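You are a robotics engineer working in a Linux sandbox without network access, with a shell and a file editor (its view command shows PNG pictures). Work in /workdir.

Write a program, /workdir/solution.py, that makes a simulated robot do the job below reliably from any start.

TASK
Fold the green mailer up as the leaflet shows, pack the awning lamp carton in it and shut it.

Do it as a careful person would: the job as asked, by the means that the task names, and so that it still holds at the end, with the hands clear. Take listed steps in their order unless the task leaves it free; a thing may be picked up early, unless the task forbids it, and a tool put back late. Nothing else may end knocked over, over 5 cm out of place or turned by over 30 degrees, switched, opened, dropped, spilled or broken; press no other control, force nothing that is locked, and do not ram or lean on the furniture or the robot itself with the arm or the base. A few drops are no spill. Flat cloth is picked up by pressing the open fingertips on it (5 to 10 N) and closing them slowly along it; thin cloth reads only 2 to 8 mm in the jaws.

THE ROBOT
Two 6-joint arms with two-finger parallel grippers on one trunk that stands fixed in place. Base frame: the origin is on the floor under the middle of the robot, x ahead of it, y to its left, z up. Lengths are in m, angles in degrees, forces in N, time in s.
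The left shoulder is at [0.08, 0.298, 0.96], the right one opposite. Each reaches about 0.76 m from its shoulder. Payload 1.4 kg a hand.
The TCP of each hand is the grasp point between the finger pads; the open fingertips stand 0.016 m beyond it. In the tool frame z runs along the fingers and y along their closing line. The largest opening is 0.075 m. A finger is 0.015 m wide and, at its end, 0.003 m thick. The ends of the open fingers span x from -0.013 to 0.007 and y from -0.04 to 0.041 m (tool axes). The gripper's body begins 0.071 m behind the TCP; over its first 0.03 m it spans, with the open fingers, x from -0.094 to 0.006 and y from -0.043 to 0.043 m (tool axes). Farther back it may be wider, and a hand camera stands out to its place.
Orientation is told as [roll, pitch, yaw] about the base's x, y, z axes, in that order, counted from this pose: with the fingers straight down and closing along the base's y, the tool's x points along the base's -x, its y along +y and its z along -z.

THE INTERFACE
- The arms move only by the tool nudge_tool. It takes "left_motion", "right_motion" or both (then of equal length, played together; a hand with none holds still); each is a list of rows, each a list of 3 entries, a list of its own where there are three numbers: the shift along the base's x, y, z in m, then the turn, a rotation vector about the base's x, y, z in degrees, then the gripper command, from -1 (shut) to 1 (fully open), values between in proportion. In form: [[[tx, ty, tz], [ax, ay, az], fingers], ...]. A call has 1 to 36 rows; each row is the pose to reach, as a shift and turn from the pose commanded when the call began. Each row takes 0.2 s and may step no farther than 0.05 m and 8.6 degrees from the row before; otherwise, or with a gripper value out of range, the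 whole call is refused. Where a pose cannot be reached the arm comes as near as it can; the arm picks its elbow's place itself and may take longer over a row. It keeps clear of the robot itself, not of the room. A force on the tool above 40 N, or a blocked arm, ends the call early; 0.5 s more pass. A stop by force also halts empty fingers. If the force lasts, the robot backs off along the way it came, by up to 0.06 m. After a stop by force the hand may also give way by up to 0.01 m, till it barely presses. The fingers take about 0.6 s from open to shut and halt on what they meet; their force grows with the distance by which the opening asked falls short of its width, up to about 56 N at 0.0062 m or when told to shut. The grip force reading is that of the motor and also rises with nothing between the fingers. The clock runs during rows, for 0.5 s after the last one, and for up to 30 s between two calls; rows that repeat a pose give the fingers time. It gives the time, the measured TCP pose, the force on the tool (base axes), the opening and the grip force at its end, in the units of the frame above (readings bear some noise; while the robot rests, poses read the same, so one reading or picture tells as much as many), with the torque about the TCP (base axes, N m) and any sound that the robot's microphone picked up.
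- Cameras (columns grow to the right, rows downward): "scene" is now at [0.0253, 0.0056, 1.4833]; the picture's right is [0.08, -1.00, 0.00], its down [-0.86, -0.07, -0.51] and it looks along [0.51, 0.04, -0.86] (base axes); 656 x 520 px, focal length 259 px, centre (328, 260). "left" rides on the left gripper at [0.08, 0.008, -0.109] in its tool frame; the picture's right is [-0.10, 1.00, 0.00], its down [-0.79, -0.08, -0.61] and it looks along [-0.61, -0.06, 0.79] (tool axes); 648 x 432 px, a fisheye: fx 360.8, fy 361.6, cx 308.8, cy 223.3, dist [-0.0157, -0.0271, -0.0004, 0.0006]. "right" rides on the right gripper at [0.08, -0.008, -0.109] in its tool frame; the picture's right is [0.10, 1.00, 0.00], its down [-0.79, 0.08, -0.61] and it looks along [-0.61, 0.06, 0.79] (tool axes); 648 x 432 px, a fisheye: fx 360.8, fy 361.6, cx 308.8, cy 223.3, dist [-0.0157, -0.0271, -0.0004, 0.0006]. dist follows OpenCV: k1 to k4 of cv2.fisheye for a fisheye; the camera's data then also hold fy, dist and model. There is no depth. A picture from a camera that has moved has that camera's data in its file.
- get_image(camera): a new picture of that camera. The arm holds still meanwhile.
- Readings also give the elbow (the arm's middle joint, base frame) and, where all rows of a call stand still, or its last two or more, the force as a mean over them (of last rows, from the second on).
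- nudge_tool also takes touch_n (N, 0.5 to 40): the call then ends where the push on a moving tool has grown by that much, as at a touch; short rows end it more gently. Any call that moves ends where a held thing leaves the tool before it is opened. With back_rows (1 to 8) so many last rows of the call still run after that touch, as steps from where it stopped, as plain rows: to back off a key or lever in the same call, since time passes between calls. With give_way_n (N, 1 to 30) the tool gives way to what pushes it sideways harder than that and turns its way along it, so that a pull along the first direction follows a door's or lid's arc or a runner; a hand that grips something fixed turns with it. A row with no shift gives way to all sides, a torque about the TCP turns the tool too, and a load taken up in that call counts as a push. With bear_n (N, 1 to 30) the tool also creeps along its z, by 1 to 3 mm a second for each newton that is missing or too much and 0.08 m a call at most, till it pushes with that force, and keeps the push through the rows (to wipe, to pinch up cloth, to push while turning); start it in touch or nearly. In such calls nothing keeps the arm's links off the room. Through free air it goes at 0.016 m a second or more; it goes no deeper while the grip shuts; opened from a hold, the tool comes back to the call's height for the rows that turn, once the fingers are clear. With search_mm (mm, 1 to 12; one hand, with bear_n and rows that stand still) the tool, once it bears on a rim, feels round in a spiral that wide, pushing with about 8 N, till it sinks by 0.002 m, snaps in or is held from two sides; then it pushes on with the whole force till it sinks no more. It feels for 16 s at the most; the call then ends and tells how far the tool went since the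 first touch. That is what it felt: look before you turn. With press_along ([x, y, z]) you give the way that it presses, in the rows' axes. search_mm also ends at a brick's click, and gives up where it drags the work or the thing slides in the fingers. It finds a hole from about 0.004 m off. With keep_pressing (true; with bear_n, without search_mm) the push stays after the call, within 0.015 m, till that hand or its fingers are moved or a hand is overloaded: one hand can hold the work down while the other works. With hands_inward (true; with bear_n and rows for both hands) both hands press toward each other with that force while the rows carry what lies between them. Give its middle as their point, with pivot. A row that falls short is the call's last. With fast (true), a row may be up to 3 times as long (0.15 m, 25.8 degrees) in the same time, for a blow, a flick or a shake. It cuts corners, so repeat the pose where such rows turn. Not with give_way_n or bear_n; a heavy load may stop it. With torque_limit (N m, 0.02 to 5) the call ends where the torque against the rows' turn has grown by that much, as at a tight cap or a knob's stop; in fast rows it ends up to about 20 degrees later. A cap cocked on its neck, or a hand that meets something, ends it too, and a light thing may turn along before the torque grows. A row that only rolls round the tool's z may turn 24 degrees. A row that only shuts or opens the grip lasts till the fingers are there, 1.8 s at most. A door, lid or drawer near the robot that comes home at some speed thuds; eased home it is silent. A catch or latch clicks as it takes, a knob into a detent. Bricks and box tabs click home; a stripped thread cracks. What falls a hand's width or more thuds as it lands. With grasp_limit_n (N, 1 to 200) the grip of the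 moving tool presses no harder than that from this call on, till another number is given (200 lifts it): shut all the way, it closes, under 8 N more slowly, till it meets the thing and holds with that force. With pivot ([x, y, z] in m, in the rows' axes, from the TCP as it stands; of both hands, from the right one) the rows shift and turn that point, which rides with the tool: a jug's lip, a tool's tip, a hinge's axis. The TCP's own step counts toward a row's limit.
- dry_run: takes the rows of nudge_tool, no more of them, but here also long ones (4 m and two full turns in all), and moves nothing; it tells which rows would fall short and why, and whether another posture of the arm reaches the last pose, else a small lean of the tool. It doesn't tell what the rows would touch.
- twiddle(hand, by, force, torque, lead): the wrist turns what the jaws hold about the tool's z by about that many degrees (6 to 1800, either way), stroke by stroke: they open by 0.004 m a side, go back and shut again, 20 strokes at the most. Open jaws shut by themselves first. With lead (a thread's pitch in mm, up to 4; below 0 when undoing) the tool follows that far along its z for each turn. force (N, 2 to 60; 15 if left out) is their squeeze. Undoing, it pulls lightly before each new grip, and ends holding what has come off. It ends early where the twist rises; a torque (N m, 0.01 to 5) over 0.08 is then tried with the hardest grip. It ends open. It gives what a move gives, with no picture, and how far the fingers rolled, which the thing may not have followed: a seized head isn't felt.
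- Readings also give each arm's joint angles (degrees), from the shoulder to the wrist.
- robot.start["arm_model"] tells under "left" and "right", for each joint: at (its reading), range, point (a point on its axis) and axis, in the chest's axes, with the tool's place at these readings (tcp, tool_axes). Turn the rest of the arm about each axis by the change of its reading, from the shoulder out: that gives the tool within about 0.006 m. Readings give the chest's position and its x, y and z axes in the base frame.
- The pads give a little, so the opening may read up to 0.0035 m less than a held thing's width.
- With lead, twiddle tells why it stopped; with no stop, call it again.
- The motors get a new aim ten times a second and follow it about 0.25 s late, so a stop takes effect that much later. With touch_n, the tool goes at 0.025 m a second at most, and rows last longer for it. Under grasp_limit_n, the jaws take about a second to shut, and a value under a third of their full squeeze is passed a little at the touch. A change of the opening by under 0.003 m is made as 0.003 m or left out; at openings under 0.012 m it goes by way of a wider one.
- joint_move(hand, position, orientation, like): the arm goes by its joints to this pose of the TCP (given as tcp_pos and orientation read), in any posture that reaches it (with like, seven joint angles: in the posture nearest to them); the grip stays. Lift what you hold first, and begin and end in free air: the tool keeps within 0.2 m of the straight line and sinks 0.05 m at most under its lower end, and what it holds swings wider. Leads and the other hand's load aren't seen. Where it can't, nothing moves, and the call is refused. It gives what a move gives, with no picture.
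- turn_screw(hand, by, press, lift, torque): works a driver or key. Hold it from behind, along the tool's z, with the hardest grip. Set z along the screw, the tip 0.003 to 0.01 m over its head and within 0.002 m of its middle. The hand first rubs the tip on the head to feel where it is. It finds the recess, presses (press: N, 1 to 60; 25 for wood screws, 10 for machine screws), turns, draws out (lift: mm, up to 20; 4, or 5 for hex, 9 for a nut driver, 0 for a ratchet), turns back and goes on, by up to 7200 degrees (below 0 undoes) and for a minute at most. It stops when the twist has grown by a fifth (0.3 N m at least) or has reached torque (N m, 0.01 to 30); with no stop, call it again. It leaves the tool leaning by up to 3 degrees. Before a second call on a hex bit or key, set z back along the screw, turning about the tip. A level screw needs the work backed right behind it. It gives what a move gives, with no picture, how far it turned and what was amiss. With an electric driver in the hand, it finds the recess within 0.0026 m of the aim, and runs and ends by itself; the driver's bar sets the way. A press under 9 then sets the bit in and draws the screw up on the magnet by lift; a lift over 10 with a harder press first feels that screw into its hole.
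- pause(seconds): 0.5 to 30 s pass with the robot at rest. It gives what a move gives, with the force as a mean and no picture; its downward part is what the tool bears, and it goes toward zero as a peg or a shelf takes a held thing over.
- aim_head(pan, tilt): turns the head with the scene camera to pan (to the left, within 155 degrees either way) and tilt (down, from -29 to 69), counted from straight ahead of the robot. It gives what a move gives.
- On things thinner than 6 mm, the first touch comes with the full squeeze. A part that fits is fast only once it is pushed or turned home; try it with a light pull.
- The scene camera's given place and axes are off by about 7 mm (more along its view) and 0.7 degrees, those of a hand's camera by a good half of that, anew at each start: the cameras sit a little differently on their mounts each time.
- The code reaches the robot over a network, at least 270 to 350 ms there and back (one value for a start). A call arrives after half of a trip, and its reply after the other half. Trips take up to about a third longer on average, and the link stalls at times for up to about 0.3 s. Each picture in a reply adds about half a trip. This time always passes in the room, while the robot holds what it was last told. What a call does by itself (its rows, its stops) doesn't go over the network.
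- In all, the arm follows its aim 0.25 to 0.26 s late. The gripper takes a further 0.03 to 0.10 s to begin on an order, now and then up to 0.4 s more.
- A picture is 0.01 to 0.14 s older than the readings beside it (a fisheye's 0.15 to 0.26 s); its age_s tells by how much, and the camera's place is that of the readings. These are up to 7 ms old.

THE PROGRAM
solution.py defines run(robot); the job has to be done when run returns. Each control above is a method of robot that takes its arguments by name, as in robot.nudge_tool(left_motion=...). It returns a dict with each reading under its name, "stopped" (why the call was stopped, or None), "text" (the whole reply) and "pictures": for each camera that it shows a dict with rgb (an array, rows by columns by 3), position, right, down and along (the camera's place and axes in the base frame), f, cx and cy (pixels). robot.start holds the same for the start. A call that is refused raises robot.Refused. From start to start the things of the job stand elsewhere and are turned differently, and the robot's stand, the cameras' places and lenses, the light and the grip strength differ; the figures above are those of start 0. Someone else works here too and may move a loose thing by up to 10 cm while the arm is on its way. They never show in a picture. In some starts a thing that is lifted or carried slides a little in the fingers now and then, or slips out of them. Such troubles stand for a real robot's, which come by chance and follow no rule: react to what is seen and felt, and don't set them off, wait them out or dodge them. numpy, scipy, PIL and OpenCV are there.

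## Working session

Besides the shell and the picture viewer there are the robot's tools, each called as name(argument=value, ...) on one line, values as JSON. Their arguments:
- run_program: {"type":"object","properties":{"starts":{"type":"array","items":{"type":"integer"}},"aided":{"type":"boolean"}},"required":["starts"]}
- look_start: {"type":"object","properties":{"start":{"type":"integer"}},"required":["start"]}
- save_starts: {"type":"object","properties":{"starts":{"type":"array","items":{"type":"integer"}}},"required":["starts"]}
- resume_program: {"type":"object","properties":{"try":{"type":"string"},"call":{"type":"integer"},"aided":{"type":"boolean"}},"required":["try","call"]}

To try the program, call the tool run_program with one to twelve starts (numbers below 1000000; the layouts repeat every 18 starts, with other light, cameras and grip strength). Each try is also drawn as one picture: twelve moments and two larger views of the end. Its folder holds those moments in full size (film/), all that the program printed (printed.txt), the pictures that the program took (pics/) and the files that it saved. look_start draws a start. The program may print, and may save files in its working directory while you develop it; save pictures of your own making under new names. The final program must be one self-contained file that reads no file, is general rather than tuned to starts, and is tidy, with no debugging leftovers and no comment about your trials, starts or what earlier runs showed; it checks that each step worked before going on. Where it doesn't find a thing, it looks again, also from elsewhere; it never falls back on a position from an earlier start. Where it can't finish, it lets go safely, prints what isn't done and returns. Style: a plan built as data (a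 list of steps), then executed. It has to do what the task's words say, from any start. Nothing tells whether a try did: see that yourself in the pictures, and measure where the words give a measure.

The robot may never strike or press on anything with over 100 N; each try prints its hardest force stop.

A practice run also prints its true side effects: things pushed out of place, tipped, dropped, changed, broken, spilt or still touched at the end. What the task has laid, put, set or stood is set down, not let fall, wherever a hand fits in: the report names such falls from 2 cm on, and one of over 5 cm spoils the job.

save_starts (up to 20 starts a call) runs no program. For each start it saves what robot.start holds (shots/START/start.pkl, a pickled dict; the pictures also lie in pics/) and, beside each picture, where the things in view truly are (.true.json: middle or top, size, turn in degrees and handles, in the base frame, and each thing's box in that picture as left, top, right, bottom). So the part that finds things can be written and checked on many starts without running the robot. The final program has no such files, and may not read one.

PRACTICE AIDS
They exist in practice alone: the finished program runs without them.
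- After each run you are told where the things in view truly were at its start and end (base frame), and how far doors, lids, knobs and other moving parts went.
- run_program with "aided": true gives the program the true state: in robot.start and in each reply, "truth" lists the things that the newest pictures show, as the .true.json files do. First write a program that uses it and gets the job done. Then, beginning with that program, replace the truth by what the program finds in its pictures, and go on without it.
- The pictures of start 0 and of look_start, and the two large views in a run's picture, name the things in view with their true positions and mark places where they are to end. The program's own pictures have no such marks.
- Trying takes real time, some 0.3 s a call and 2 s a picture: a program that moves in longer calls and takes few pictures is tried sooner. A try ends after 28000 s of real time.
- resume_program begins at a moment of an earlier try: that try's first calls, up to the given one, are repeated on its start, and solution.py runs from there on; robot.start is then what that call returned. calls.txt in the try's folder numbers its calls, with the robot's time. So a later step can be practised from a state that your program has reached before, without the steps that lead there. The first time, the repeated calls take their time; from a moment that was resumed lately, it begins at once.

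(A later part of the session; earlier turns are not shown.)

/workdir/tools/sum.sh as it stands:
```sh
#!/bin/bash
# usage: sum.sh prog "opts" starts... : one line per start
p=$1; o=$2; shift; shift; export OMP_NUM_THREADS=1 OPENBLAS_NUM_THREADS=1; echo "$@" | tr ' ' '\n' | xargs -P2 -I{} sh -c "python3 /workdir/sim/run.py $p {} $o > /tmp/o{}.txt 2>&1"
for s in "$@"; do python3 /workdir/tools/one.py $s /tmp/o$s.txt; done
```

```bash
cd /workdir; cat src/plan.py src/job.py; tools/bx.sh /tmp/p.py; (tools/sum.sh /tmp/p.py "film=0 frm=5 upto=10 recover=1" 0 8 10 15 > /tmp/s1.txt 2>&1 &)
```

```text
def survey(job):
    """Finds the things with the head's camera, and learns the cameras' errors from a first look of each hand."""
    for arm in job.arms.values():
        park(job, arm)
    for pan, tilt in ((0, 58), (-25, 54), (25, 54), (0, 42), (0, 68)):
        job.note(job.robot.aim_head(pan=pan, tilt=tilt))
        view = job.view()
        mailer, seen = search(view, table_map(view, view.colours.evidence[MAILER]), MAILER, FLAT, job.box, 180)
        covered = silhouette(view, MAILER, carried(mailer, FLAT))
        if seen > 0.6 and view.colours.wood.mean() > 0.01:
            evidence = Table(view, covered).evidence(view, CARTON)
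            carton, seen = search(view, evidence, CARTON, CARTON_FACES, place_at(0.55, 0, 0) @ CARTON_LYING, 90)
        if seen > 0.6:
            break
    expect(seen > 0.6, "the mailer or the carton is not to be seen")
    covered += silhouette(view, CARTON, carried(carton, CARTON_FACES))
    job.table = Table(view, covered)
    job.put(MAILER_AT, mailer, 0.03)
    job.put(CARTON_AT, carton, 0.03)
    job.belief.absorb(view)
    job.recall()
    for arm in job.arms.values():
        stand_by(job, arm)
        job.look(arm)
    job.belief.set_camera(view)
    job.table = Table(view, covered)


# Where the hands work beside the blank, and where the table must bear it and the fingers.
HAND_SPOTS = np.array([(u, v, 0) for u, v in both_halves([(END_U, 0), (0.17, 0.093)])])
BORNE = np.array([(u, v, 0) for u, v in both_halves([(END_U + 0.012, 0), (0.05, -LID_V - 0.012)])])


def from_work(job, points):
    """How far points lie outside the room that the work needs, from where the blank is to where it is folded up."""
    points, places = points * (1, 1, 0) + TABLE * UP, [job.box, *job.places]
    passed = [blend(places[0], places[1], 0.5), *places]
    local = np.vstack([apply(inverse(T), points) for T in passed])
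    spots = np.vstack([apply(T, HAND_SPOTS) for T in job.places])
    return min(MAILER.clearance(FLAT, local).min() - 0.03, np.linalg.norm(points[:, None] - spots, axis=2).min() - 0.1)


def work_places(job, side):
    """For the arm of one side as the nearer one: how poor the best places for the work are; where the blank can lie flat;
    and where it is folded up once its lid is off the table."""
    table, s = job.table, MIRROR[side]
    raised = np.vstack([apply(M, MAILER.rings[name]) for name, M in fold({"back": 36}).items()])
    blank = np.vstack([MAILER.points[::3], HAND_SPOTS * 1.08])
    options = sorted((((x - 0.41) / 0.03) ** 2 + ((y - 0.17) / 0.04) ** 2 + (turn_by / 12) ** 2, x, -s * y, turn_by - 90)
                     for x in np.arange(0.41, 0.5, 0.01) for y in np.arange(0.09, 0.26, 0.01) for turn_by in range(-25, 26, 5))
    best = np.inf, None, None
    for cost, *where in options:
        if cost > best[0]:
            break
        T = place_at(*where)
        nearer = [T @ pose(p=-d * AWAY) for d in np.arange(0.04 if table.from_edge(apply(T, -0.1 * AWAY[None])) > 0.02 else 0, 0.116, 0.005)]
        flat = next((F for F in nearer if table.from_leaflet(apply(F, MAILER.rings["flap"])).min() > 0.008), nearer[-1])
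        lacking = vec(0.015 - min(table.from_others(apply(P, blank)) for P in (T, flat)), 0.015 - table.from_leaflet(apply(T, raised)).min(),
                      0.012 - table.from_edge(apply(T, BORNE)), 0.012 - table.from_edge(apply(flat, BORNE[[0, 3]])))
        cost += np.sum((np.maximum(lacking, 0) / 0.003) ** 2)
        if cost < best[0]:
            best = cost, flat, T
    return best[0] + ((best[2][1, 3] - job.box[1, 3]) / 0.15) ** 2, *best[1:]


class Step:
    """An action of one arm. A step with a goal is left out while that holds, and is checked by a look afterward."""

    def __init__(self, action, arm, *arguments, goal=None, tries=2):
        self.action, self.arm, self.arguments, self.goal, self.tries = action, arm, arguments, goal, tries


def make_plan(job):
    """The stages of the job, each with its steps. The near arm is the one on whose side the mailer is folded."""
    places = {side: work_places(job, side) for side in SIDES}
    near = job.arms[min(SIDES, key=lambda side: places[side][0])]
    far, s = job.other(near), MIRROR[near.side]
    job.places = flat, work = places[near.side][1:]
    packer = min((near, far), key=lambda arm: np.linalg.norm(arm_base(arm.side) - job.carton[:3, 3]) - 0.15 * (arm is far))
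    trace('plan', near.side, packer.side, round(places[near.side][0], 1), [(*T[:2, 3].round(3).tolist(), round(bearing(T))) for T in job.places])

    def bent(name, least):
        return lambda: job.angle[name] > least

    def lies_at(T, distance=0.025, degrees=6):
        return lambda: close_to(job.box, T, distance, degrees)

    def moved(arm, x, y, turn_by, press):
        T = place_at(x, -s * y, -90 - s * turn_by)
        return Step(move_box, arm, T, press, goal=lambda: lies_at(T)() and arm.holding)

    def started(side, name):
        return Step(pry, near, f"{side} {name}", goal=bent(f"{side} {name}", 7), tries=4)

    def locked(arm, clicks):
        return Step(lock_wall, arm, clicks, goal=lambda: arm.side + " inner" in job.belief.fixed)

    def back_ear(arm, u):
        return [started(arm.side, "back ear"), Step(stand_by, arm), Step(hold_blank, job.other(arm), u, 0.05),
                Step(fold_back_ear, arm, goal=bent(arm.side + " back ear", 72)), Step(stand_by, job.other(arm))]

    def front_ear(arm):
        return [front_held(job.other(arm)), Step(fold_front_ear, arm, goal=bent(arm.side + " front ear", 68)),
                Step(fold_outer_wall, arm, goal=bent(arm.side + " outer", 30)), Step(stand_by, arm)]

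    def front_held(arm):
        return Step(hold_front, arm, goal=lambda: arm.holding)

    cleared = Step(set_aside, packer, goal=lambda: from_work(job, apply(job.carton, CARTON_POINTS)) > 0, tries=4)
    laid_out = [cleared, Step(park, far), started(near.side, "back ear"), Step(drag, near, near.side + " back ear", flat, goal=lies_at(flat))]
    return [
        ("lay the blank out and start its side panels",
         [*laid_out, started(near.side, "inner"), started(far.side, "back ear"), started(far.side, "inner")]),
        ("crease the near back ear", back_ear(near, 0.03)),
        ("crease the far back ear", back_ear(far, 0.02)),
        ("raise the back wall",
         [Step(hold_blank, far, 0.05, -0.03), Step(raise_back, near, 0, goal=bent("back", 15)),
          Step(raise_back, near, 30, goal=bent("back", 31)), Step(let_go, far), Step(park, far)]),
        ("draw the blank to the work place",
         [cleared, started(near.side, "inner"), Step(drag, near, near.side + " inner", work, goal=lies_at(work, 0.02, 5))]),
        ("raise the front wall", [Step(raise_front, far, goal=bent("front", 68), tries=1), Step(stand_by, far)]),
        ("fold the far front ear in", [*front_ear(far), Step(release_front, near), Step(stand_by, near)]),
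        ("fold the near front ear in", front_ear(near)[:-1]),
        ("roll the far side wall in",
         [front_held(far), Step(stand_back, near), Step(set_front, far, tries=1), locked(far, 2),
          Step(unpinch, near)]),
        ("roll the near side wall in",
         [Step(take_wall, far, goal=lambda: gripping(far)), locked(near, 4), Step(unpinch, near), Step(press_top, near), Step(stand_by, near)]),
        ("fold the near wing",
         [moved(far, 0.39, 0.17, 24, 3), Step(unpinch, far), Step(press_top, far), Step(hold_box, far, {"lid": 2, near.side + " wing": 120}),
          Step(fold_wing, near, goal=bent(near.side + " wing", 85)), Step(stand_by, far)]),
        ("fold the tuck flap and the far wing",
         [moved(near, 0.37, 0.14, -18, 11), Step(fold_flap, far, goal=bent("flap", 30)),
          Step(fold_wing, far, 26, goal=bent(far.side + " wing", 85), tries=3), Step(stand_by, far), Step(unpinch, near), Step(stand_by, near)]),
        ("pack the carton", [Step(pack, packer, goal=lambda: not job.belief.carton_on_table, tries=5)]),
        ("shut the lid", [Step(close_lid, near, goal=bent("lid", 80), tries=1)]),
    ]


def do_step(job, step):
    for job.attempt in range(step.tries):
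        if step.goal and step.goal():
            return
        trace('==', step.action.__name__, step.arm.side[0], *[a for a in step.arguments if isinstance(a, str)])
        try:
            step.action(job, step.arm, *step.arguments)
            if not step.goal:
                return
        except Failed as failure:
            print(f"{step.action.__name__}: {failure}")
            withdraw(job, step.arm)
            job.belief.take_back()
        job.look(step.arm)
    expect(step.goal and step.goal(), f"{step.action.__name__} has not worked")


def recover(job):
    """Frees both hands and looks at the mailer anew."""
    for arm in job.arms.values():
        withdraw(job, arm)
    job.look()
    for arm in job.arms.values():
        try:
            stand_by(job, arm)
        except Failed:
            withdraw(job, arm)
    job.belief.question(name for name in CREASES if "top" not in name)
    job.look(*job.arms.values())


def do_stage(job, title, stage, rounds=3):
    """Tells whether a stage got done; after a failure it is begun again with free hands."""
    for _ in range(rounds):
        try:
            for step in stage:
                do_step(job, step)
            return True
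        except Failed as failure:
            print(f"{title}: {failure}")
            recover(job)
    return False


def run(robot):
    job = Job(robot)
    try:
        survey(job)
        plan = make_plan(job)
        while plan and do_stage(job, *plan[0]):
            plan.pop(0)
        print("Not done: " + "; ".join(title for title, _ in plan) if plan else "The mailer is folded, packed and shut.")
        for arm in job.arms.values():
            park(job, arm)
    except (Failed, robot.Refused) as failure:
        print(f"Given up: {failure}")
        for arm in job.arms.values():
            withdraw(job, arm)


class Failed(Exception):
    """A step has not done what it should."""


def expect(holds, otherwise):
    if not holds:
        raise Failed(otherwise)


class Job(Rig):
    """The robot with what it believes: the poses of the mailer (`box`) and the carton, and the creases' angles.
    Ways are given in the mailer's frame."""

    def __init__(self, robot):
        super().__init__(robot)
        self.mounts = {side: fit_mount(View(robot.start["pictures"][side]), side, arm.opening) for side, arm in self.arms.items()}
        self.belief, self.angle, self.table, self.places, self.attempt = Belief(), {}, None, [], 0
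        self.put(MAILER_AT, place_at(0.35, 0, -90))

    def recall(self):
        self.box, self.carton = self.belief.mailer(), self.belief.carton()
        self.angle.update(self.belief.angles())
        for arm in self.arms.values():
            arm.offset = self.belief.offset(arm.side)

    def put(self, at, T, spread=0.01):
        self.belief.put(at, T, spread)
        self.recall()

    def bend(self, angles, spread, surely=False):
        for name, angle in angles.items():
            self.belief.bend(name, angle, spread, surely)
        self.recall()

    def fix(self, angles):
        for name, angle in angles.items():
            self.belief.fix(name, angle)
        self.recall()

    def view(self, side=None):
        """A new picture from a hand, or from the head."""
        picture = self.note(self.robot.get_image(camera=side or "scene"))["pictures"][side or "scene"]
        if side:
            self.belief.repose(side, self.arms[side].joints)
        view = View(picture, side, self.arms[side].joints, self.mounts[side]) if side else View(picture)
        self.belief.set_camera(view)
        return view

    def look(self, *arms):
        """Brings the belief up to date with the head's camera and some hands'; tells whether the things are where they were."""
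        views = [self.view(), *(self.view(arm.side) for arm in arms)]
        canvases, held = list(map(Canvas, views)), any(arm.holding for arm in self.arms.values())
        mailer = [] if held else self.find_again(views[0], MAILER, fold(self.angle), self.box, 30e-4)
        carton = self.find_again(views[0], CARTON, CARTON_FACES, self.carton, 6e-4) if self.belief.carton_on_table else []
        for T in carton:
            self.put(CARTON_AT, T)
        self.belief.loosen()
        guesses = [self.belief]
        for T in mailer:
            guesses.append(copy.deepcopy(self.belief))
            guesses[-1].put(MAILER_AT, T)
        self.belief = max(guesses, key=lambda belief: belief.fit(canvases))
        self.recall()
        return self.belief is guesses[0] and not carton

    def find_again(self, view, shape, faces, T, least):
        """Where else a thing may be, if more than some area of its colour shows where it is not believed to be."""
        evidence = self.table.evidence(view, shape)
        showing = ndimage.binary_opening(evidence > 0.7, np.ones((2, 2)))

        def stray(T):
            return np.sum(showing * (1 - grown(shadow(view.T[:3, 3], shape, carried(T, faces)), 0.012))) * CELL ** 2

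        found = search(view, evidence, shape, faces, T, 90)[0] if stray(T) > least else T
        return [found] if stray(found) < stray(T) - 0.7 * least and not close_to(found, T, 0.018, 8) else []

    def now(self, arm):
        return arm.wanted().carried(inverse(self.box))

    def measured(self, arm):
        return inverse(self.box) @ arm.measured()

    def tries(self, arm, *ways, step=FAST, grip=None):
        """Takes a hand through some ways; tells whether it got through."""
        return self.move({arm: [w.but(pace=min(w.pace, step)).carried(self.box) for w in ways]}, grip)

    def go(self, arm, *ways, **how):
        expect(self.tries(arm, *ways, **how), f"the {arm.side} hand was stopped")
```

```bash
cd /workdir; cat src/hands.py src/lid.py src/carton.py
```

```text
def holding(job, arm, spot, posture, force, against=(0, 0, 0)):
    """Shut fingers that press on the floor, no harder than the joints bear.
    A posture is the wrist's bearing (from the robot's side outward), its lean, and the camera's bearing."""
    toward, camera = (np.sin(a) * arm.out - np.cos(a) * AWAY for a in np.radians((posture[0], posture[2])))
    w = way(spot + 0.004 * UP, leaning(toward, posture[1], camera), 0, push=vec(*against) - UP)
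    strain = arm.strain(solve(arm.side, job.box @ w.T)[0], w.carried(job.box))
    return w.but(push=w.push * min(force, 0.15 / np.abs(strain).max()))


def bear_down(job, arm, w, pace=0.025):
    """Lands and presses; the height at which the hand has come to rest tells how far to command it."""
    job.go(arm, slack(w).but(shift=0.016 * UP, pace=pace), slack(w).but(pace=GENTLE),
           *[w.but(push=f * w.push * UP) for f in (0.05, 0.15, 0.3, 0.45, 0.6)])
    for shares in ((0.7, 0.8, 0.9), (1,)):
        w = w.but(shift=(job.measured(arm) - w.T)[:3, 3] * UP)
        job.go(arm, *[w.but(push=f * w.push) for f in shares])
    arm.keep_holding()
    trace('holds')


def hold_down(job, arm, options, later):
    """Presses the floor down in the first of some ways that keeps clear of where the panels get to later."""
    w = first_with_room(job, arm, options, lambda w: [(w, later), (w, {}), (slack(w).but(shift=0.08 * UP), {})])
    arrive(job, arm, slack(w).but(shift=0.075 * UP))
    bear_down(job, arm, w)


def hold_blank(job, arm, u, v):
    postures = [(side, lean, side) for lean in (25, 35, 45) for side in (90, 70, 50, 30)]
    hold_down(job, arm, [holding(job, arm, u * arm.out + v * AWAY, posture, 14) for posture in postures], {})


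def hold_box(job, arm, later):
    postures = [(side, lean, side + camera) for lean in (28, 22) for side in (25, 50, 70) for camera in (-30, 0, 30)]
    hold_down(job, arm, [holding(job, arm, 0.015 * arm.out + v * AWAY, p, 16) for v in (-0.018, -0.01, -0.002) for p in postures], later)


def slip_under(under, aside):
    """Ways by which shut fingers come down beside a raised edge and slide under it along the table."""
    low = under.but(shift=-0.002 * UP)
    return [under.but(shift=0.018 * aside + 0.015 * UP, pace=STEADY), low.but(shift=0.015 * aside, pace=GENTLE),
            low.but(shift=0.015 * aside, push=-1.5 * UP), low.but(push=-UP - aside, pace=0.005)]


def pinch(job, arm, grasp, *creases, low=False):
    """Takes a panel between the jaws, where `grasp` tells; one that lies low is scooped up."""
    opening = 0.056 if low else 0.036
    around = grasp().but(opening=opening)
    aside = unit(-around.T[:3, 2] * (1, 1, 0)) if low else -around.T[:3, 2]
    arrive(job, arm, around.but(shift=0.03 * aside + 0.04 * UP if low else 0.07 * aside), *creases)
    around = grasp().but(opening=opening)
    if low:
        lowest = around.T[2, 3] + TIP * around.T[2, 2] - 0.03 * abs(around.T[2, 1]) - 0.007 * abs(around.T[2, 0])
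        around = around.but(shift=(0.002 - lowest) * UP)
        job.go(arm, *slip_under(around, aside))
    else:
        job.go(arm, along(around, -0.04), around, step=0.02)
    job.go(arm, *[around.but(opening=0)] * 3, grip=200)
    trace('pinched')
    expect(0.0005 < arm.opening < 0.015, "the jaws have missed the card")


def shift_to(job, arm, goal):
    """Draws the mailer to a place by what the hand has pinched."""
    for _ in range(3):
        if close_to(job.box, goal, 0.008, 2):
            break
        got_there = job.tries(arm, job.now(arm).carried(inverse(job.box) @ goal), step=0.02)
        job.put(MAILER_AT, goal if got_there else job.box, 0.012)
        expect(got_there and arm.opening > 0.0005, "the mailer has slipped from the jaws")
        job.look(arm)
        trace('dragged')


# Where a flat panel is started: a point on its crease, the way to its end, and its length.
STARTS = {**{f"{side} inner": (s * INNER_U * RIGHT, s * RIGHT, 0.061) for side, s in MIRROR.items()},
          **{f"{side} back ear": (vec(s * EAR_U, 0.093, 0), s * RIGHT, 0.0624) for side, s in MIRROR.items()}}


def pry(job, arm, name):
    """Starts a flat panel: one finger holds its root down, the other lifts its end by friction."""
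    root, out, length = STARTS[name]
    level = 3.0

    def at(z, lean, push=(0, 0, 0), opening=OPEN, inward=0.0, option=None):
        a = np.radians(slant if option is None else option)
        inner_tip = root + (length + 0.006 - OPEN + inward) * out + (z + 0.006 * np.sin(a)) * UP
        return way(inner_tip, leaning(out, lean, -AWAY) @ ry(-a), opening, -out, push=push)

    def tilted(leans, inward):
        return [at(CARD + 0.0025 * np.sin(np.radians(max(0, -a))), a, press, length, inward).but(opening=0) for a in leans]

    tilt, slant = first_with_room(job, arm, [(tilt, slant) for tilt in (38, 33) for slant in range(0, 41, 4)], lambda o: [
        (at(z, lean, -f * UP, option=o[1]), {}) for z, lean, f in ((0.06, level, 0), (0, level, 0), (0, level, 11), (0, -o[0], 11), (0.04, -o[0], 0))])
    arrive(job, arm, at(0.05, level), name)
    job.go(arm, at(0.022, level), step=0.02)
    expect(job.look(arm), "something has been moved")
    job.bend({name: 13}, 7)
    force = min(11, *(0.054 / give(job, arm, at(0, a), UP) for a in (level, -tilt)))
    press, grip = -force * UP, round(0.42 * force, 1)
    for _ in range(2):
        if job.tries(arm, at(0.009, level), *[at(CARD, level, t * press) for t in (0, 0.2, 0.45, 0.7, 1, 1)], step=0.0035):
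            break
    trace('landed')
    if job.attempt % 2:
        caught = job.tries(arm, *tilted([*np.arange(level, -2, -0.4), -2.8, -4], 0.003), grip=grip)
    else:
        job.go(arm, *[at(CARD, a, press, length - 0.003, 0.003) for a in (1.2, 1.2, 0.6, 0.6)], grip=200)
        caught = job.tries(arm, *tilted([0, -1.5, -4], 0.005), grip=grip)
    trace('caught', round(force, 1), tilt, slant)
    if caught and arm.opening > 0.6 * length:
        job.tries(arm, *tilted(np.linspace(-4, -tilt, 11), 0.004), grip=grip)
    trace('tilted')
    here = job.now(arm).but(opening=OPEN)
    here = here.but(shift=(OPEN - arm.opening + 0.004) / 2 * np.sign(here.T[:3, 1] @ out) * here.T[:3, 1])
    job.go(arm, here.but(push=0.5 * here.push * UP), *[slack(here).but(shift=h * UP) for h in (0.005, 0.04)], at(0.07, -10), grip=200)


def drag(job, arm, name, goal):
    """Scoops a started panel up and draws the blank to a place by it."""
    root, out, length = STARTS[name]
    before = job.angle[name]

    def at(angle, slant):
        M = fold({**job.angle, name: angle})[name]
        return way(apply(M, root + (length - 0.024) * out + CARD / 2 * UP), M[:3, :3] @ aim(-out, -AWAY) @ ry(-np.radians(slant)), 0.056)

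    expect(before > 5, f"the {name} lies flat")
    angle, slant = first_with_room(job, arm, [(angle, slant) for slant in range(0, 41, 5) for angle in (45, 52, 60)], lambda o: [
        (at(*o).but(shift=h * UP).carried(M), {}) for h in (0, 0.04) for M in (np.eye(4), inverse(job.box) @ goal)])
    pinch(job, arm, lambda: at(angle, slant), name, low=True)
    job.bend({name: angle - 5}, 10)
    shift_to(job, arm, goal)
    job.bend({name: max(before, rest_after(angle - 3))}, 7)
    here = slack(job.now(arm)).but(opening=0.05)
    job.go(arm, here, here.but(shift=0.025 * out + 0.015 * UP), here.but(shift=0.03 * out + 0.04 * UP))


def pinch_front(job, arm, angle):
    """Pinches the front wall and turns it to an angle."""

    def at(option, angle, opening=0.0):
        u, slant, camera = option[0], np.radians(option[1]), option[2] * arm.out
        M = fold({"front": angle})["front"]
        R = M[:3, :3] @ aim(np.cos(slant) * AWAY - np.sin(slant) * arm.out, camera)
        return way(apply(M, u * arm.out + vec(0, 0.023 - LID_V, CARD / 2)), R, opening)

    def rooms_of(o):
        yield from (room(job, arm, along(at(o, job.angle["front"], 0.036), d), fold(job.angle)) for d in (0, -0.07))
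        yield room(job, arm, at(o, angle).but(push=-5 * UP))

    option = best_of([(u, slant, camera) for slant in (32, 24, 40, 16) for u in (0.05, 0.035) for camera in (-1, 1)], rooms_of)
    pinch(job, arm, lambda: at(option, job.angle["front"]), "front")
    return at(option, angle)


def hold_front(job, arm):
    """Holds the front wall a little short of upright, and presses it on the table."""
    held = pinch_front(job, arm, 80)
    job.go(arm, *[held.but(push=-f * UP) for f in (0, 2, 4, 5)])
    arm.keep_holding()
    job.bend({"front": 81}, 1)
    trace('holds')


def release_front(job, arm):
    job.bend({"front": 83}, 4)
    unpinch(job, arm)


def set_front(job, arm, to=88.5):
    """Turns the held front wall all but upright, so that its ears lie low, and lets it go."""
    for _ in range(3):
        held, across = job.now(arm), job.measured(arm)[:3, 1]
        short = np.clip(to - np.degrees(np.arctan2(across[1], across[2])) % 180, -20, 20)
        if abs(short) > 1:
            job.go(arm, *[held.carried(about(*crease("front"), a)) for a in steps(0, short, 4)], step=0.01)
            trace('upright', round(short, 1))
    job.bend({"front": to}, 1)
    unpinch(job, arm)


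def take_wall(job, arm):
    """Pinches a doubled side wall."""
    R = leaning(arm.out, 0, -AWAY) @ ry(-np.radians(20))
    pinch(job, arm, lambda: way(0.104 * arm.out + vec(0, -0.012, 0.03), R, 0))


def move_box(job, arm, goal, press):
    """Draws the finished box to a place by the wall that the hand has, or else by its front wall, and holds it down there."""
    if not gripping(arm):
        job.go(arm, pinch_front(job, arm, 90))
    arm.holding = None
    job.go(arm, job.now(arm).but(push=-2 * UP))
    shift_to(job, arm, goal)
    job.go(arm, *[job.now(arm).but(push=-f * UP) for f in steps(2, press, 2)])
    arm.keep_holding()


def gripping(arm):
    return arm.asked == 0 and arm.opening > 0.0005


def fold_flap(job, arm, to=118):
    """Pinches the tuck flap by its corner and turns it over, while the lid leans back."""
    start = job.angle

    def angles(t, option):
        return {**start, "flap": start["flap"] + t * (to - start["flap"]), "lid": start["lid"] + t * (option[0] - start["lid"])}

    def at(t, option, loaded=True):
        now, slant = angles(t, option), np.radians(option[1])
        placed, pointing = fold(now), -np.cos(slant) * AWAY - np.sin(slant) * arm.out
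        tip = apply(placed["flap"], 0.066 * arm.out + vec(0, 0.292, CARD / 2))
        flap, lid = (loaded * spring(name, now[name], start[name]) for name in ("flap", "lid"))
        push = placed["lid"][:3, 2] * (lid - flap) / (FLAP_V - LID_V)
        return way(tip, placed["flap"][:3, :3] @ aim(pointing, option[2] * np.cross(pointing, UP)), 0, push=push,
                   twist=flap * RIGHT + np.cross((crease("flap", now)[0] - tip) * (0, 1, 1), push))

    options = [(lid, slant, camera) for lid in (-15, -22, -30) for slant in (70, 55, 80) for camera in (-1, 1)]
    option = first_with_room(job, arm, options, lambda o: [
        (along(at(0, o), -0.07).but(opening=0.036), {}), *[(at(t, o), angles(t, o)) for t in (1, 0.5, 0)]], 0.018)
    pinch(job, arm, lambda: at(0, option, False), "lid", "flap")
    start = dict(job.angle)
    job.bend({"flap": rest_after(to) - 5, "lid": min(start["lid"], option[0] / 2)}, 6)
    job.go(arm, *[at(t, option) for t in steps(0, 1, 0.05)], step=0.015)
    trace('folded', option)
    job.go(arm, *[at(t, option, False) for t in steps(1, (rest_after(to) - start["flap"]) / (to - start["flap"]), 0.06)], step=0.015)
    unpinch(job, arm)


FINGER_END = np.array([(x, y, 0) for x in (-0.0076, 0.006) for y in (0, 0.0025)])


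def fold_wing(job, arm, back=0):
    """One finger turns a wing from behind; then the other gets behind the lid, and they squeeze the two together.
    They may bend the lid back by an angle meanwhile, to leave the box wider open."""
    name, start = arm.side + " wing", job.angle

    def angles(angle):
        lid = [start["lid"], *max(start["lid"], 1) + vec(4, 8, 8, 4, 0)]
        return {**start, name: angle, "lid": np.interp(angle, (min(start[name], 20), min(start[name], 20) + 5, 30, 60, 85, 105), lid)}

    def at(angle, option, loaded=True):
        lean, camera, turned = option
        placed = fold(angles(angle))
        a, behind_lid = np.radians(turned * np.interp(angle, (120, 165), (1, 0))), -placed["lid"][:3, 2]
        down = -placed["lid"][:3, 1]
        level = np.cos(a) * arm.out + np.sin(a) * behind_lid
        R = aim(np.cos(np.radians(lean)) * down - np.sin(np.radians(lean)) * level, camera * down)
        touch = apply(placed[name], (WING_U + np.interp(angle, (0, 90, 140), (0.035, 0.037, 0.034))) * arm.out + 0.205 * AWAY)
        normal = placed[name][:3, 2]
        across = R[:, 1] * np.sign(R[:, 1] @ behind_lid)
        tip = touch - normal * max(0, (FINGER_END * (1, np.sign(R[:, 1] @ -across), 1) @ R.T @ normal).max())
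        to_lid = apply(inverse(placed["lid"]), tip)[2] / (across @ behind_lid)
        opening = np.clip(to_lid + np.interp(angle, (85, 100, 120), (0.03, 0.008, 0)), 0.008, OPEN) if angle > 85 else OPEN
        push = loaded * spring(name, angle, start[name]) / 0.036 * normal
        return way(tip, R, opening, -behind_lid, push=push - (angle > 100) * (push @ behind_lid) * behind_lid)

    options = [(lean, camera, turned) for turned in (15, 8, 0) for lean in (80, 70, 60, 50, 40) for camera in (1, -1)]
    option = first_with_room(job, arm, options, lambda o: [
        (at(start[name], o).but(shift=0.03 * arm.out + 0.012 * AWAY), {}), *[(at(a, o), angles(a)) for a in (170, 130, 90, 45)]])
    arrive(job, arm, at(start[name], option, False).but(shift=0.012 * AWAY + 0.04 * arm.out), name)
    start = dict(job.angle)
    job.bend({name: 102}, 6)
    job.go(arm, at(start[name], option, False).but(shift=0.012 * AWAY), *[at(a, option) for a in steps(start[name], 100, 6)], step=0.012, grip=25)
    trace('turned', option)
    job.go(arm, *[at(a, option) for a in steps(100, 165, 6)], *[at(170, option, False).but(opening=0)] * 3, step=0.012)
    trace('squeezed')
    expect(0.003 < arm.opening < 0.016, f"the {name} has slipped")

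    def leant(w, angle, force=0):
        return w.but(push=force * AWAY).carried(about(*crease("lid", start), -angle))

    squeezed, opened = at(170, option, False).but(opening=0), [at(a, option, False) for a in steps(170, 85, 12)]
    job.bend({"lid": angles(170)["lid"] - 0.45 * back}, 3)
    job.go(arm, *[leant(squeezed, t * back, t * back / 15) for t in (0.3, 0.6, 1)], step=0.015)
    job.pause(10)
    job.go(arm, *[leant(w, 0.45 * back) for w in (squeezed, *opened, opened[-1].but(shift=0.03 * arm.out))], step=0.015, grip=200)


def close_lid(job, arm, half=45, turned=52, entered=70):
    """One finger presses on the tuck flap and so lowers the lid, while the second keeps it from springing up. The other hand
    backs the box up, and the flap is turned in behind the front wall. At last the lid is pressed home."""
    start, helper = job.angle, job.other(arm)

    def angles(slope):
        rest = start["flap"]
        return {**start, "lid": slope, "flap": np.interp(slope, (min(start["lid"], 14), 15, half, turned), (rest, rest + 8, rest + 12, 116))}

    def axes(lean, option):
        return aim(about(vec(0, 0, 0), RIGHT, lean)[:3, :3] @ -UP - np.tan(np.radians(option[2])) * arm.out, arm.out)

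    def at(slope, option, loaded=True):
        now = angles(slope)
        placed = fold(now)
        R = axes(np.clip(slope + now["flap"] / 2 - 90, np.interp(slope, (10, 45), (option[1], 5)), 30), option)
        front = apply(placed["flap"], option[0] * arm.out + (FLAP_V + 0.034) * AWAY)
        span = (0.002 + apply(inverse(placed["lid"]), front)[2]) / abs(R[:, 1] @ placed["lid"][:3, 2])
        levers = [np.cross(RIGHT, front - crease(name, now)[0]) for name in ("lid", "flap")]
        push = np.linalg.solve([*levers, RIGHT], [spring(name, now[name], start[name]) for name in ("lid", "flap")] + [0])
        return way(front, R, span if slope >= half else at(half, option).opening, -AWAY, push=loaded * push, pace=0.008)

    def pressing(slope, force):
        M = fold(angles(slope))["lid"]
        return way(apply(M, option[0] * arm.out + (FLAP_V - 0.025) * AWAY), axes(np.interp(slope, (entered, 85), (28, 10)), option), 0.06, AWAY, push=force * M[:3, 2], pace=GENTLE)

    def backing(option, posture):
        tip = apply(fold(start)["back"], option[0] * arm.out + posture[2] * helper.out + vec(0, HALF_V + 0.05, -0.006))
        return way(tip, leaning(np.sin(np.radians(posture[0])) * helper.out - np.cos(np.radians(posture[0])) * AWAY, posture[1], helper.out), 0)

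    def rooms_of(both):
        yield room(job, helper, backing(*both).but(push=-6 * AWAY), partner=at(turned, both[0]).but(shift=0.012 * AWAY)) - 0.004
        yield from (room(job, helper, backing(*both).but(shift=h * (UP + 0.5 * AWAY)), fold(angles(half)), partner=at(half, both[0])) for h in (0, 0.05))
        yield from (room(job, arm, at(a, both[0]), fold(angles(a))) for a in (start["lid"], entered, turned, 30))

    option, posture = best_of([((u, lean, slant), (bearing, slope, aside)) for aside in (0.005, 0.014) for u in (-0.02, -0.035) for lean, slant in ((14, 18), (22, 18), (14, 28), (22, 28))
                               for bearing in (120, 110, 130) for slope in (45, 55)], rooms_of)
    arrive(job, arm, at(start["lid"], option, False).but(shift=0.03 * UP, pace=FAST), "lid", "flap")
    start, stop = dict(job.angle), backing(option, posture)
    job.bend({"lid": half, "flap": start["flap"] + 25}, 10)
    job.go(arm, at(start["lid"], option, False).but(shift=0.008 * UP), *[at(a, option) for a in steps(start["lid"], half, 3)], grip=200)
    trace('lowered', option, posture)
    arrive(job, helper, stop.but(shift=0.05 * UP + 0.025 * AWAY))
    job.bend({"lid": 88, "flap": 90}, 4)
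    job.go(helper, stop.but(shift=0.012 * AWAY), stop, step=0.008)
    trace('backs')

    def backed(*ways):
        paths = {arm: ways, helper: [stop.but(push=-max(0, w.push[1] + 0.1 * (w.push[2] - 1.2)) * AWAY) for w in ways]}
        expect(job.move({a: [w.carried(job.box) for w in path] for a, path in paths.items()}), "the lid was stopped")

    backed(*[at(a, option) for a in steps(half, turned, 0.5)])
    trace('turned')
    backed(*[at(a, option) for a in steps(turned, entered, 1)])
    trace('entered')
    backed(*[pressing(entered + 4, 3)] * 2)
    job.go(arm, *[pressing(a, 4) for a in steps(entered + 4, 90, 2)], pressing(90, 8))
    trace('shut')
    job.go(helper, stop.but(shift=0.012 * AWAY), stop.but(shift=0.06 * UP + 0.025 * AWAY))
    job.pause(30)
    job.go(arm, pressing(90, 0), pressing(90, 0).but(shift=0.06 * UP, pace=FAST))
    for hand in (helper, arm):
        stand_by(job, hand)
    job.belief.question(("lid", "flap"), 80)
    job.look(helper, arm)


HALF_TURNS = [pose(rz(a)) for a in (0, np.pi)]

# Grips across the carton's width, in its frame: the hand's lean along it, its place along it, and the camera's side.
CARTON_GRIPS = [way(vec(shift, 0, 0.002 - 0.008 * np.cos(np.radians(lean))), leaning(-RIGHT, lean, camera * RIGHT), OPEN)
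                for lean, shift, camera in ((24, -0.02, -1), (32, -0.02, -1), (24, -0.004, -1), (32, -0.004, -1), (12, -0.02, -1), (0, 0.015, 1),
                                            (15, 0, 1), (30, -0.01, 1), (42, -0.025, -1), (42, -0.025, 1))]


def carton_move(job, arm, goals, skews=((0, 0),), need=0.01):
    """How much room a hand has to take the carton and set it down, with its grip and its ways there.
    The jaws may be tilted and turned a little against the carton, which then settles in them."""
    placed, found = fold(job.angle), []

    def rooms_of(w):
        return (room(job, arm, w.but(shift=h * UP), placed) for h in (0, 0.06))

    for grip in CARTON_GRIPS:
        takes = [grip.carried(inverse(job.box) @ job.carton @ H @ pose(rz(np.radians(b)) @ rx(np.radians(a)))) for a, b in skews for H in HALF_TURNS]
        puts = [grip.but(opening=0.062).carried(inverse(job.box) @ goal @ H) for goal in goals for H in HALF_TURNS]
        take, put = (best_of(ways, rooms_of, need) for ways in (takes, puts))
        found.append((min(*rooms_of(take), *rooms_of(put)), grip, take, put))
        if found[-1][0] >= need:
            break
    return max(found, key=lambda f: f[0])


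def move_carton(job, arm, grip, take, put):
    """Takes the carton and sets it down; if the way is barred, it is set back."""
    on_carton = take.carried(inverse(job.carton) @ job.box)
    arrive(job, arm, take.but(shift=0.06 * UP))
    take = on_carton.carried(inverse(job.box) @ job.carton)
    job.go(arm, take.but(shift=0.03 * UP), take, step=0.012)
    job.go(arm, *[take.but(opening=0)] * 3, grip=9 + 3 * min(job.attempt, 2))
    trace('taken')
    expect(arm.opening > 0.045, "the jaws have missed the carton")
    arm.load, job.belief.carton_on_table = apply(inverse(grip.T), CARTON_POINTS), False
    try:
        for goal in (put, put, take):
            if arm.opening > 0.045 and carry(job, arm, goal.but(opening=0)):
                job.tries(arm, goal, goal, goal.but(shift=0.06 * UP), grip=200, step=0.02)
                return
        raise Failed("the carton has slipped from the jaws")
    finally:
        arm.load = None
        job.put(CARTON_AT, arm.measured() @ inverse(grip.T), 0.012)


def carry(job, arm, held):
    """Lifts the held carton, takes it over its place and lowers it till it bears; tells whether it got there."""
    try:
        here = slack(job.now(arm))
        job.go(arm, here.but(shift=0.012 * UP, pace=0.002), here.but(shift=max(0.012, 0.075 - here.T[2, 3]) * UP), step=0.02)
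        arrive(job, arm, held.but(shift=0.09 * UP - 0.03 * AWAY))
    except Failed:
        return False
    job.tries(arm, held.but(shift=0.075 * UP - 0.006 * AWAY), held.but(shift=0.012 * UP), held.but(push=-UP, pace=GENTLE), step=0.015)
    trace('set')
    return arm.opening > 0.045 and job.measured(arm)[2, 3] < held.T[2, 3] + 0.015


def draw_carton(job, arm):
    """Shut fingers reach over the carton's far edge and draw it toward the shoulder."""
    inward = unit((arm_base(arm.side) - job.carton[:3, 3]) * (1, 1, 0))
    near = np.sign(inward @ job.carton[:3, :3])

    def at(option, distance, force=0):
        tip = apply(job.carton, vec(0.032, -CARTON_SIZE[1] / 2, 0) * near + 0.012 * UP) - 0.018 * inward
        R = leaning(inward, option[0], inward) @ rz(np.radians(option[1]))
        return way(tip + distance * inward, R, 0, push=force * (0.4 * inward - UP)).carried(inverse(job.box))

    option = first_with_room(job, arm, [(lean, roll) for lean in range(30, 76, 3) for roll in (0, 45, -45, 70, -70)], lambda o: [
        (at(o, d, 2).but(shift=h * UP), {}) for d in (0, 0.08) for h in (0, 0.025)], 0.008)
    arrive(job, arm, at(option, 0).but(shift=0.025 * UP))
    job.go(arm, at(option, 0).but(shift=0.02 * UP), at(option, 0).but(pace=GENTLE), at(option, 0, 2), at(option, 0.08, 2),
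           at(option, 0.08), at(option, 0.075).but(shift=0.05 * UP), step=0.012)
    job.put(CARTON_AT, pose(p=0.06 * inward) @ job.carton, 0.02)


def bare_places(job, arm):
    """Poses for the carton on the bare table, handy for an arm and clear of the work; the best first."""
    handy = vec(0.34, -0.23 * MIRROR[arm.side])

    def merit(T):
        points = apply(T, CARTON_POINTS)
        spare = min(job.table.from_edge(points) - 0.02, job.table.from_others(points) - 0.04, from_work(job, points) - 0.015, 0)
        return 10 * min(spare, job.table.from_leaflet(points).min() - 0.08) - np.linalg.norm(T[:2, 3] - handy)

    shifts = [vec(x, y * MIRROR[arm.side]) for x in np.arange(-0.06, 0.25, 0.03) for y in np.arange(-0.33, 0.07, 0.03)]
    places = sorted((place_at(*handy + shift, yaw) @ CARTON_LYING for shift in shifts for yaw in (0, 45, 90, 135)), key=merit, reverse=True)
    return places[:10]


def set_aside(job, arm):
    """Brings the carton to a bare place beside the work, or at least nearer."""
    free, *move = carton_move(job, arm, bare_places(job, arm), [(0, 0), *[(a, b) for a in (0, -12, 12) for b in (-15, 15)]])
    trace('aside', round(free, 3))
    if free > 0.008:
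        move_carton(job, arm, *move)
    else:
        draw_carton(job, arm)


def pack(job, arm):
    """Lays the carton in the box, if the hand can take it there from where it lies; else it is brought to a better place."""
    places = [pose(rz(-MIRROR[arm.side] * np.radians(turned)), (0, v, CARD)) for turned, v in ((0, -0.004), (0, -0.012), (9, -0.009), (17, -0.005))]
    free, *move = carton_move(job, arm, [job.box @ T @ CARTON_LYING for T in places], need=0.008)
    trace('packing', round(free, 3))
    if free < 0.001 - 0.007 * job.attempt:
        return set_aside(job, arm)
    move_carton(job, arm, *move)
    for make_way in (stand_by, park):
        make_way(job, arm)
        view = job.view()
        found, share = search(view, job.table.evidence(view, CARTON), CARTON, CARTON_FACES, job.carton, 90)
        trace('packed', round(share, 2), (1e3 * (inverse(job.box) @ found)[:2, 3]).round())
        if share > 0.5:
            job.put(CARTON_AT, found)
            job.belief.carton_on_table = np.any(np.abs(inverse(job.box) @ found)[:2, 3] > (0.045, 0.045))
            return
```

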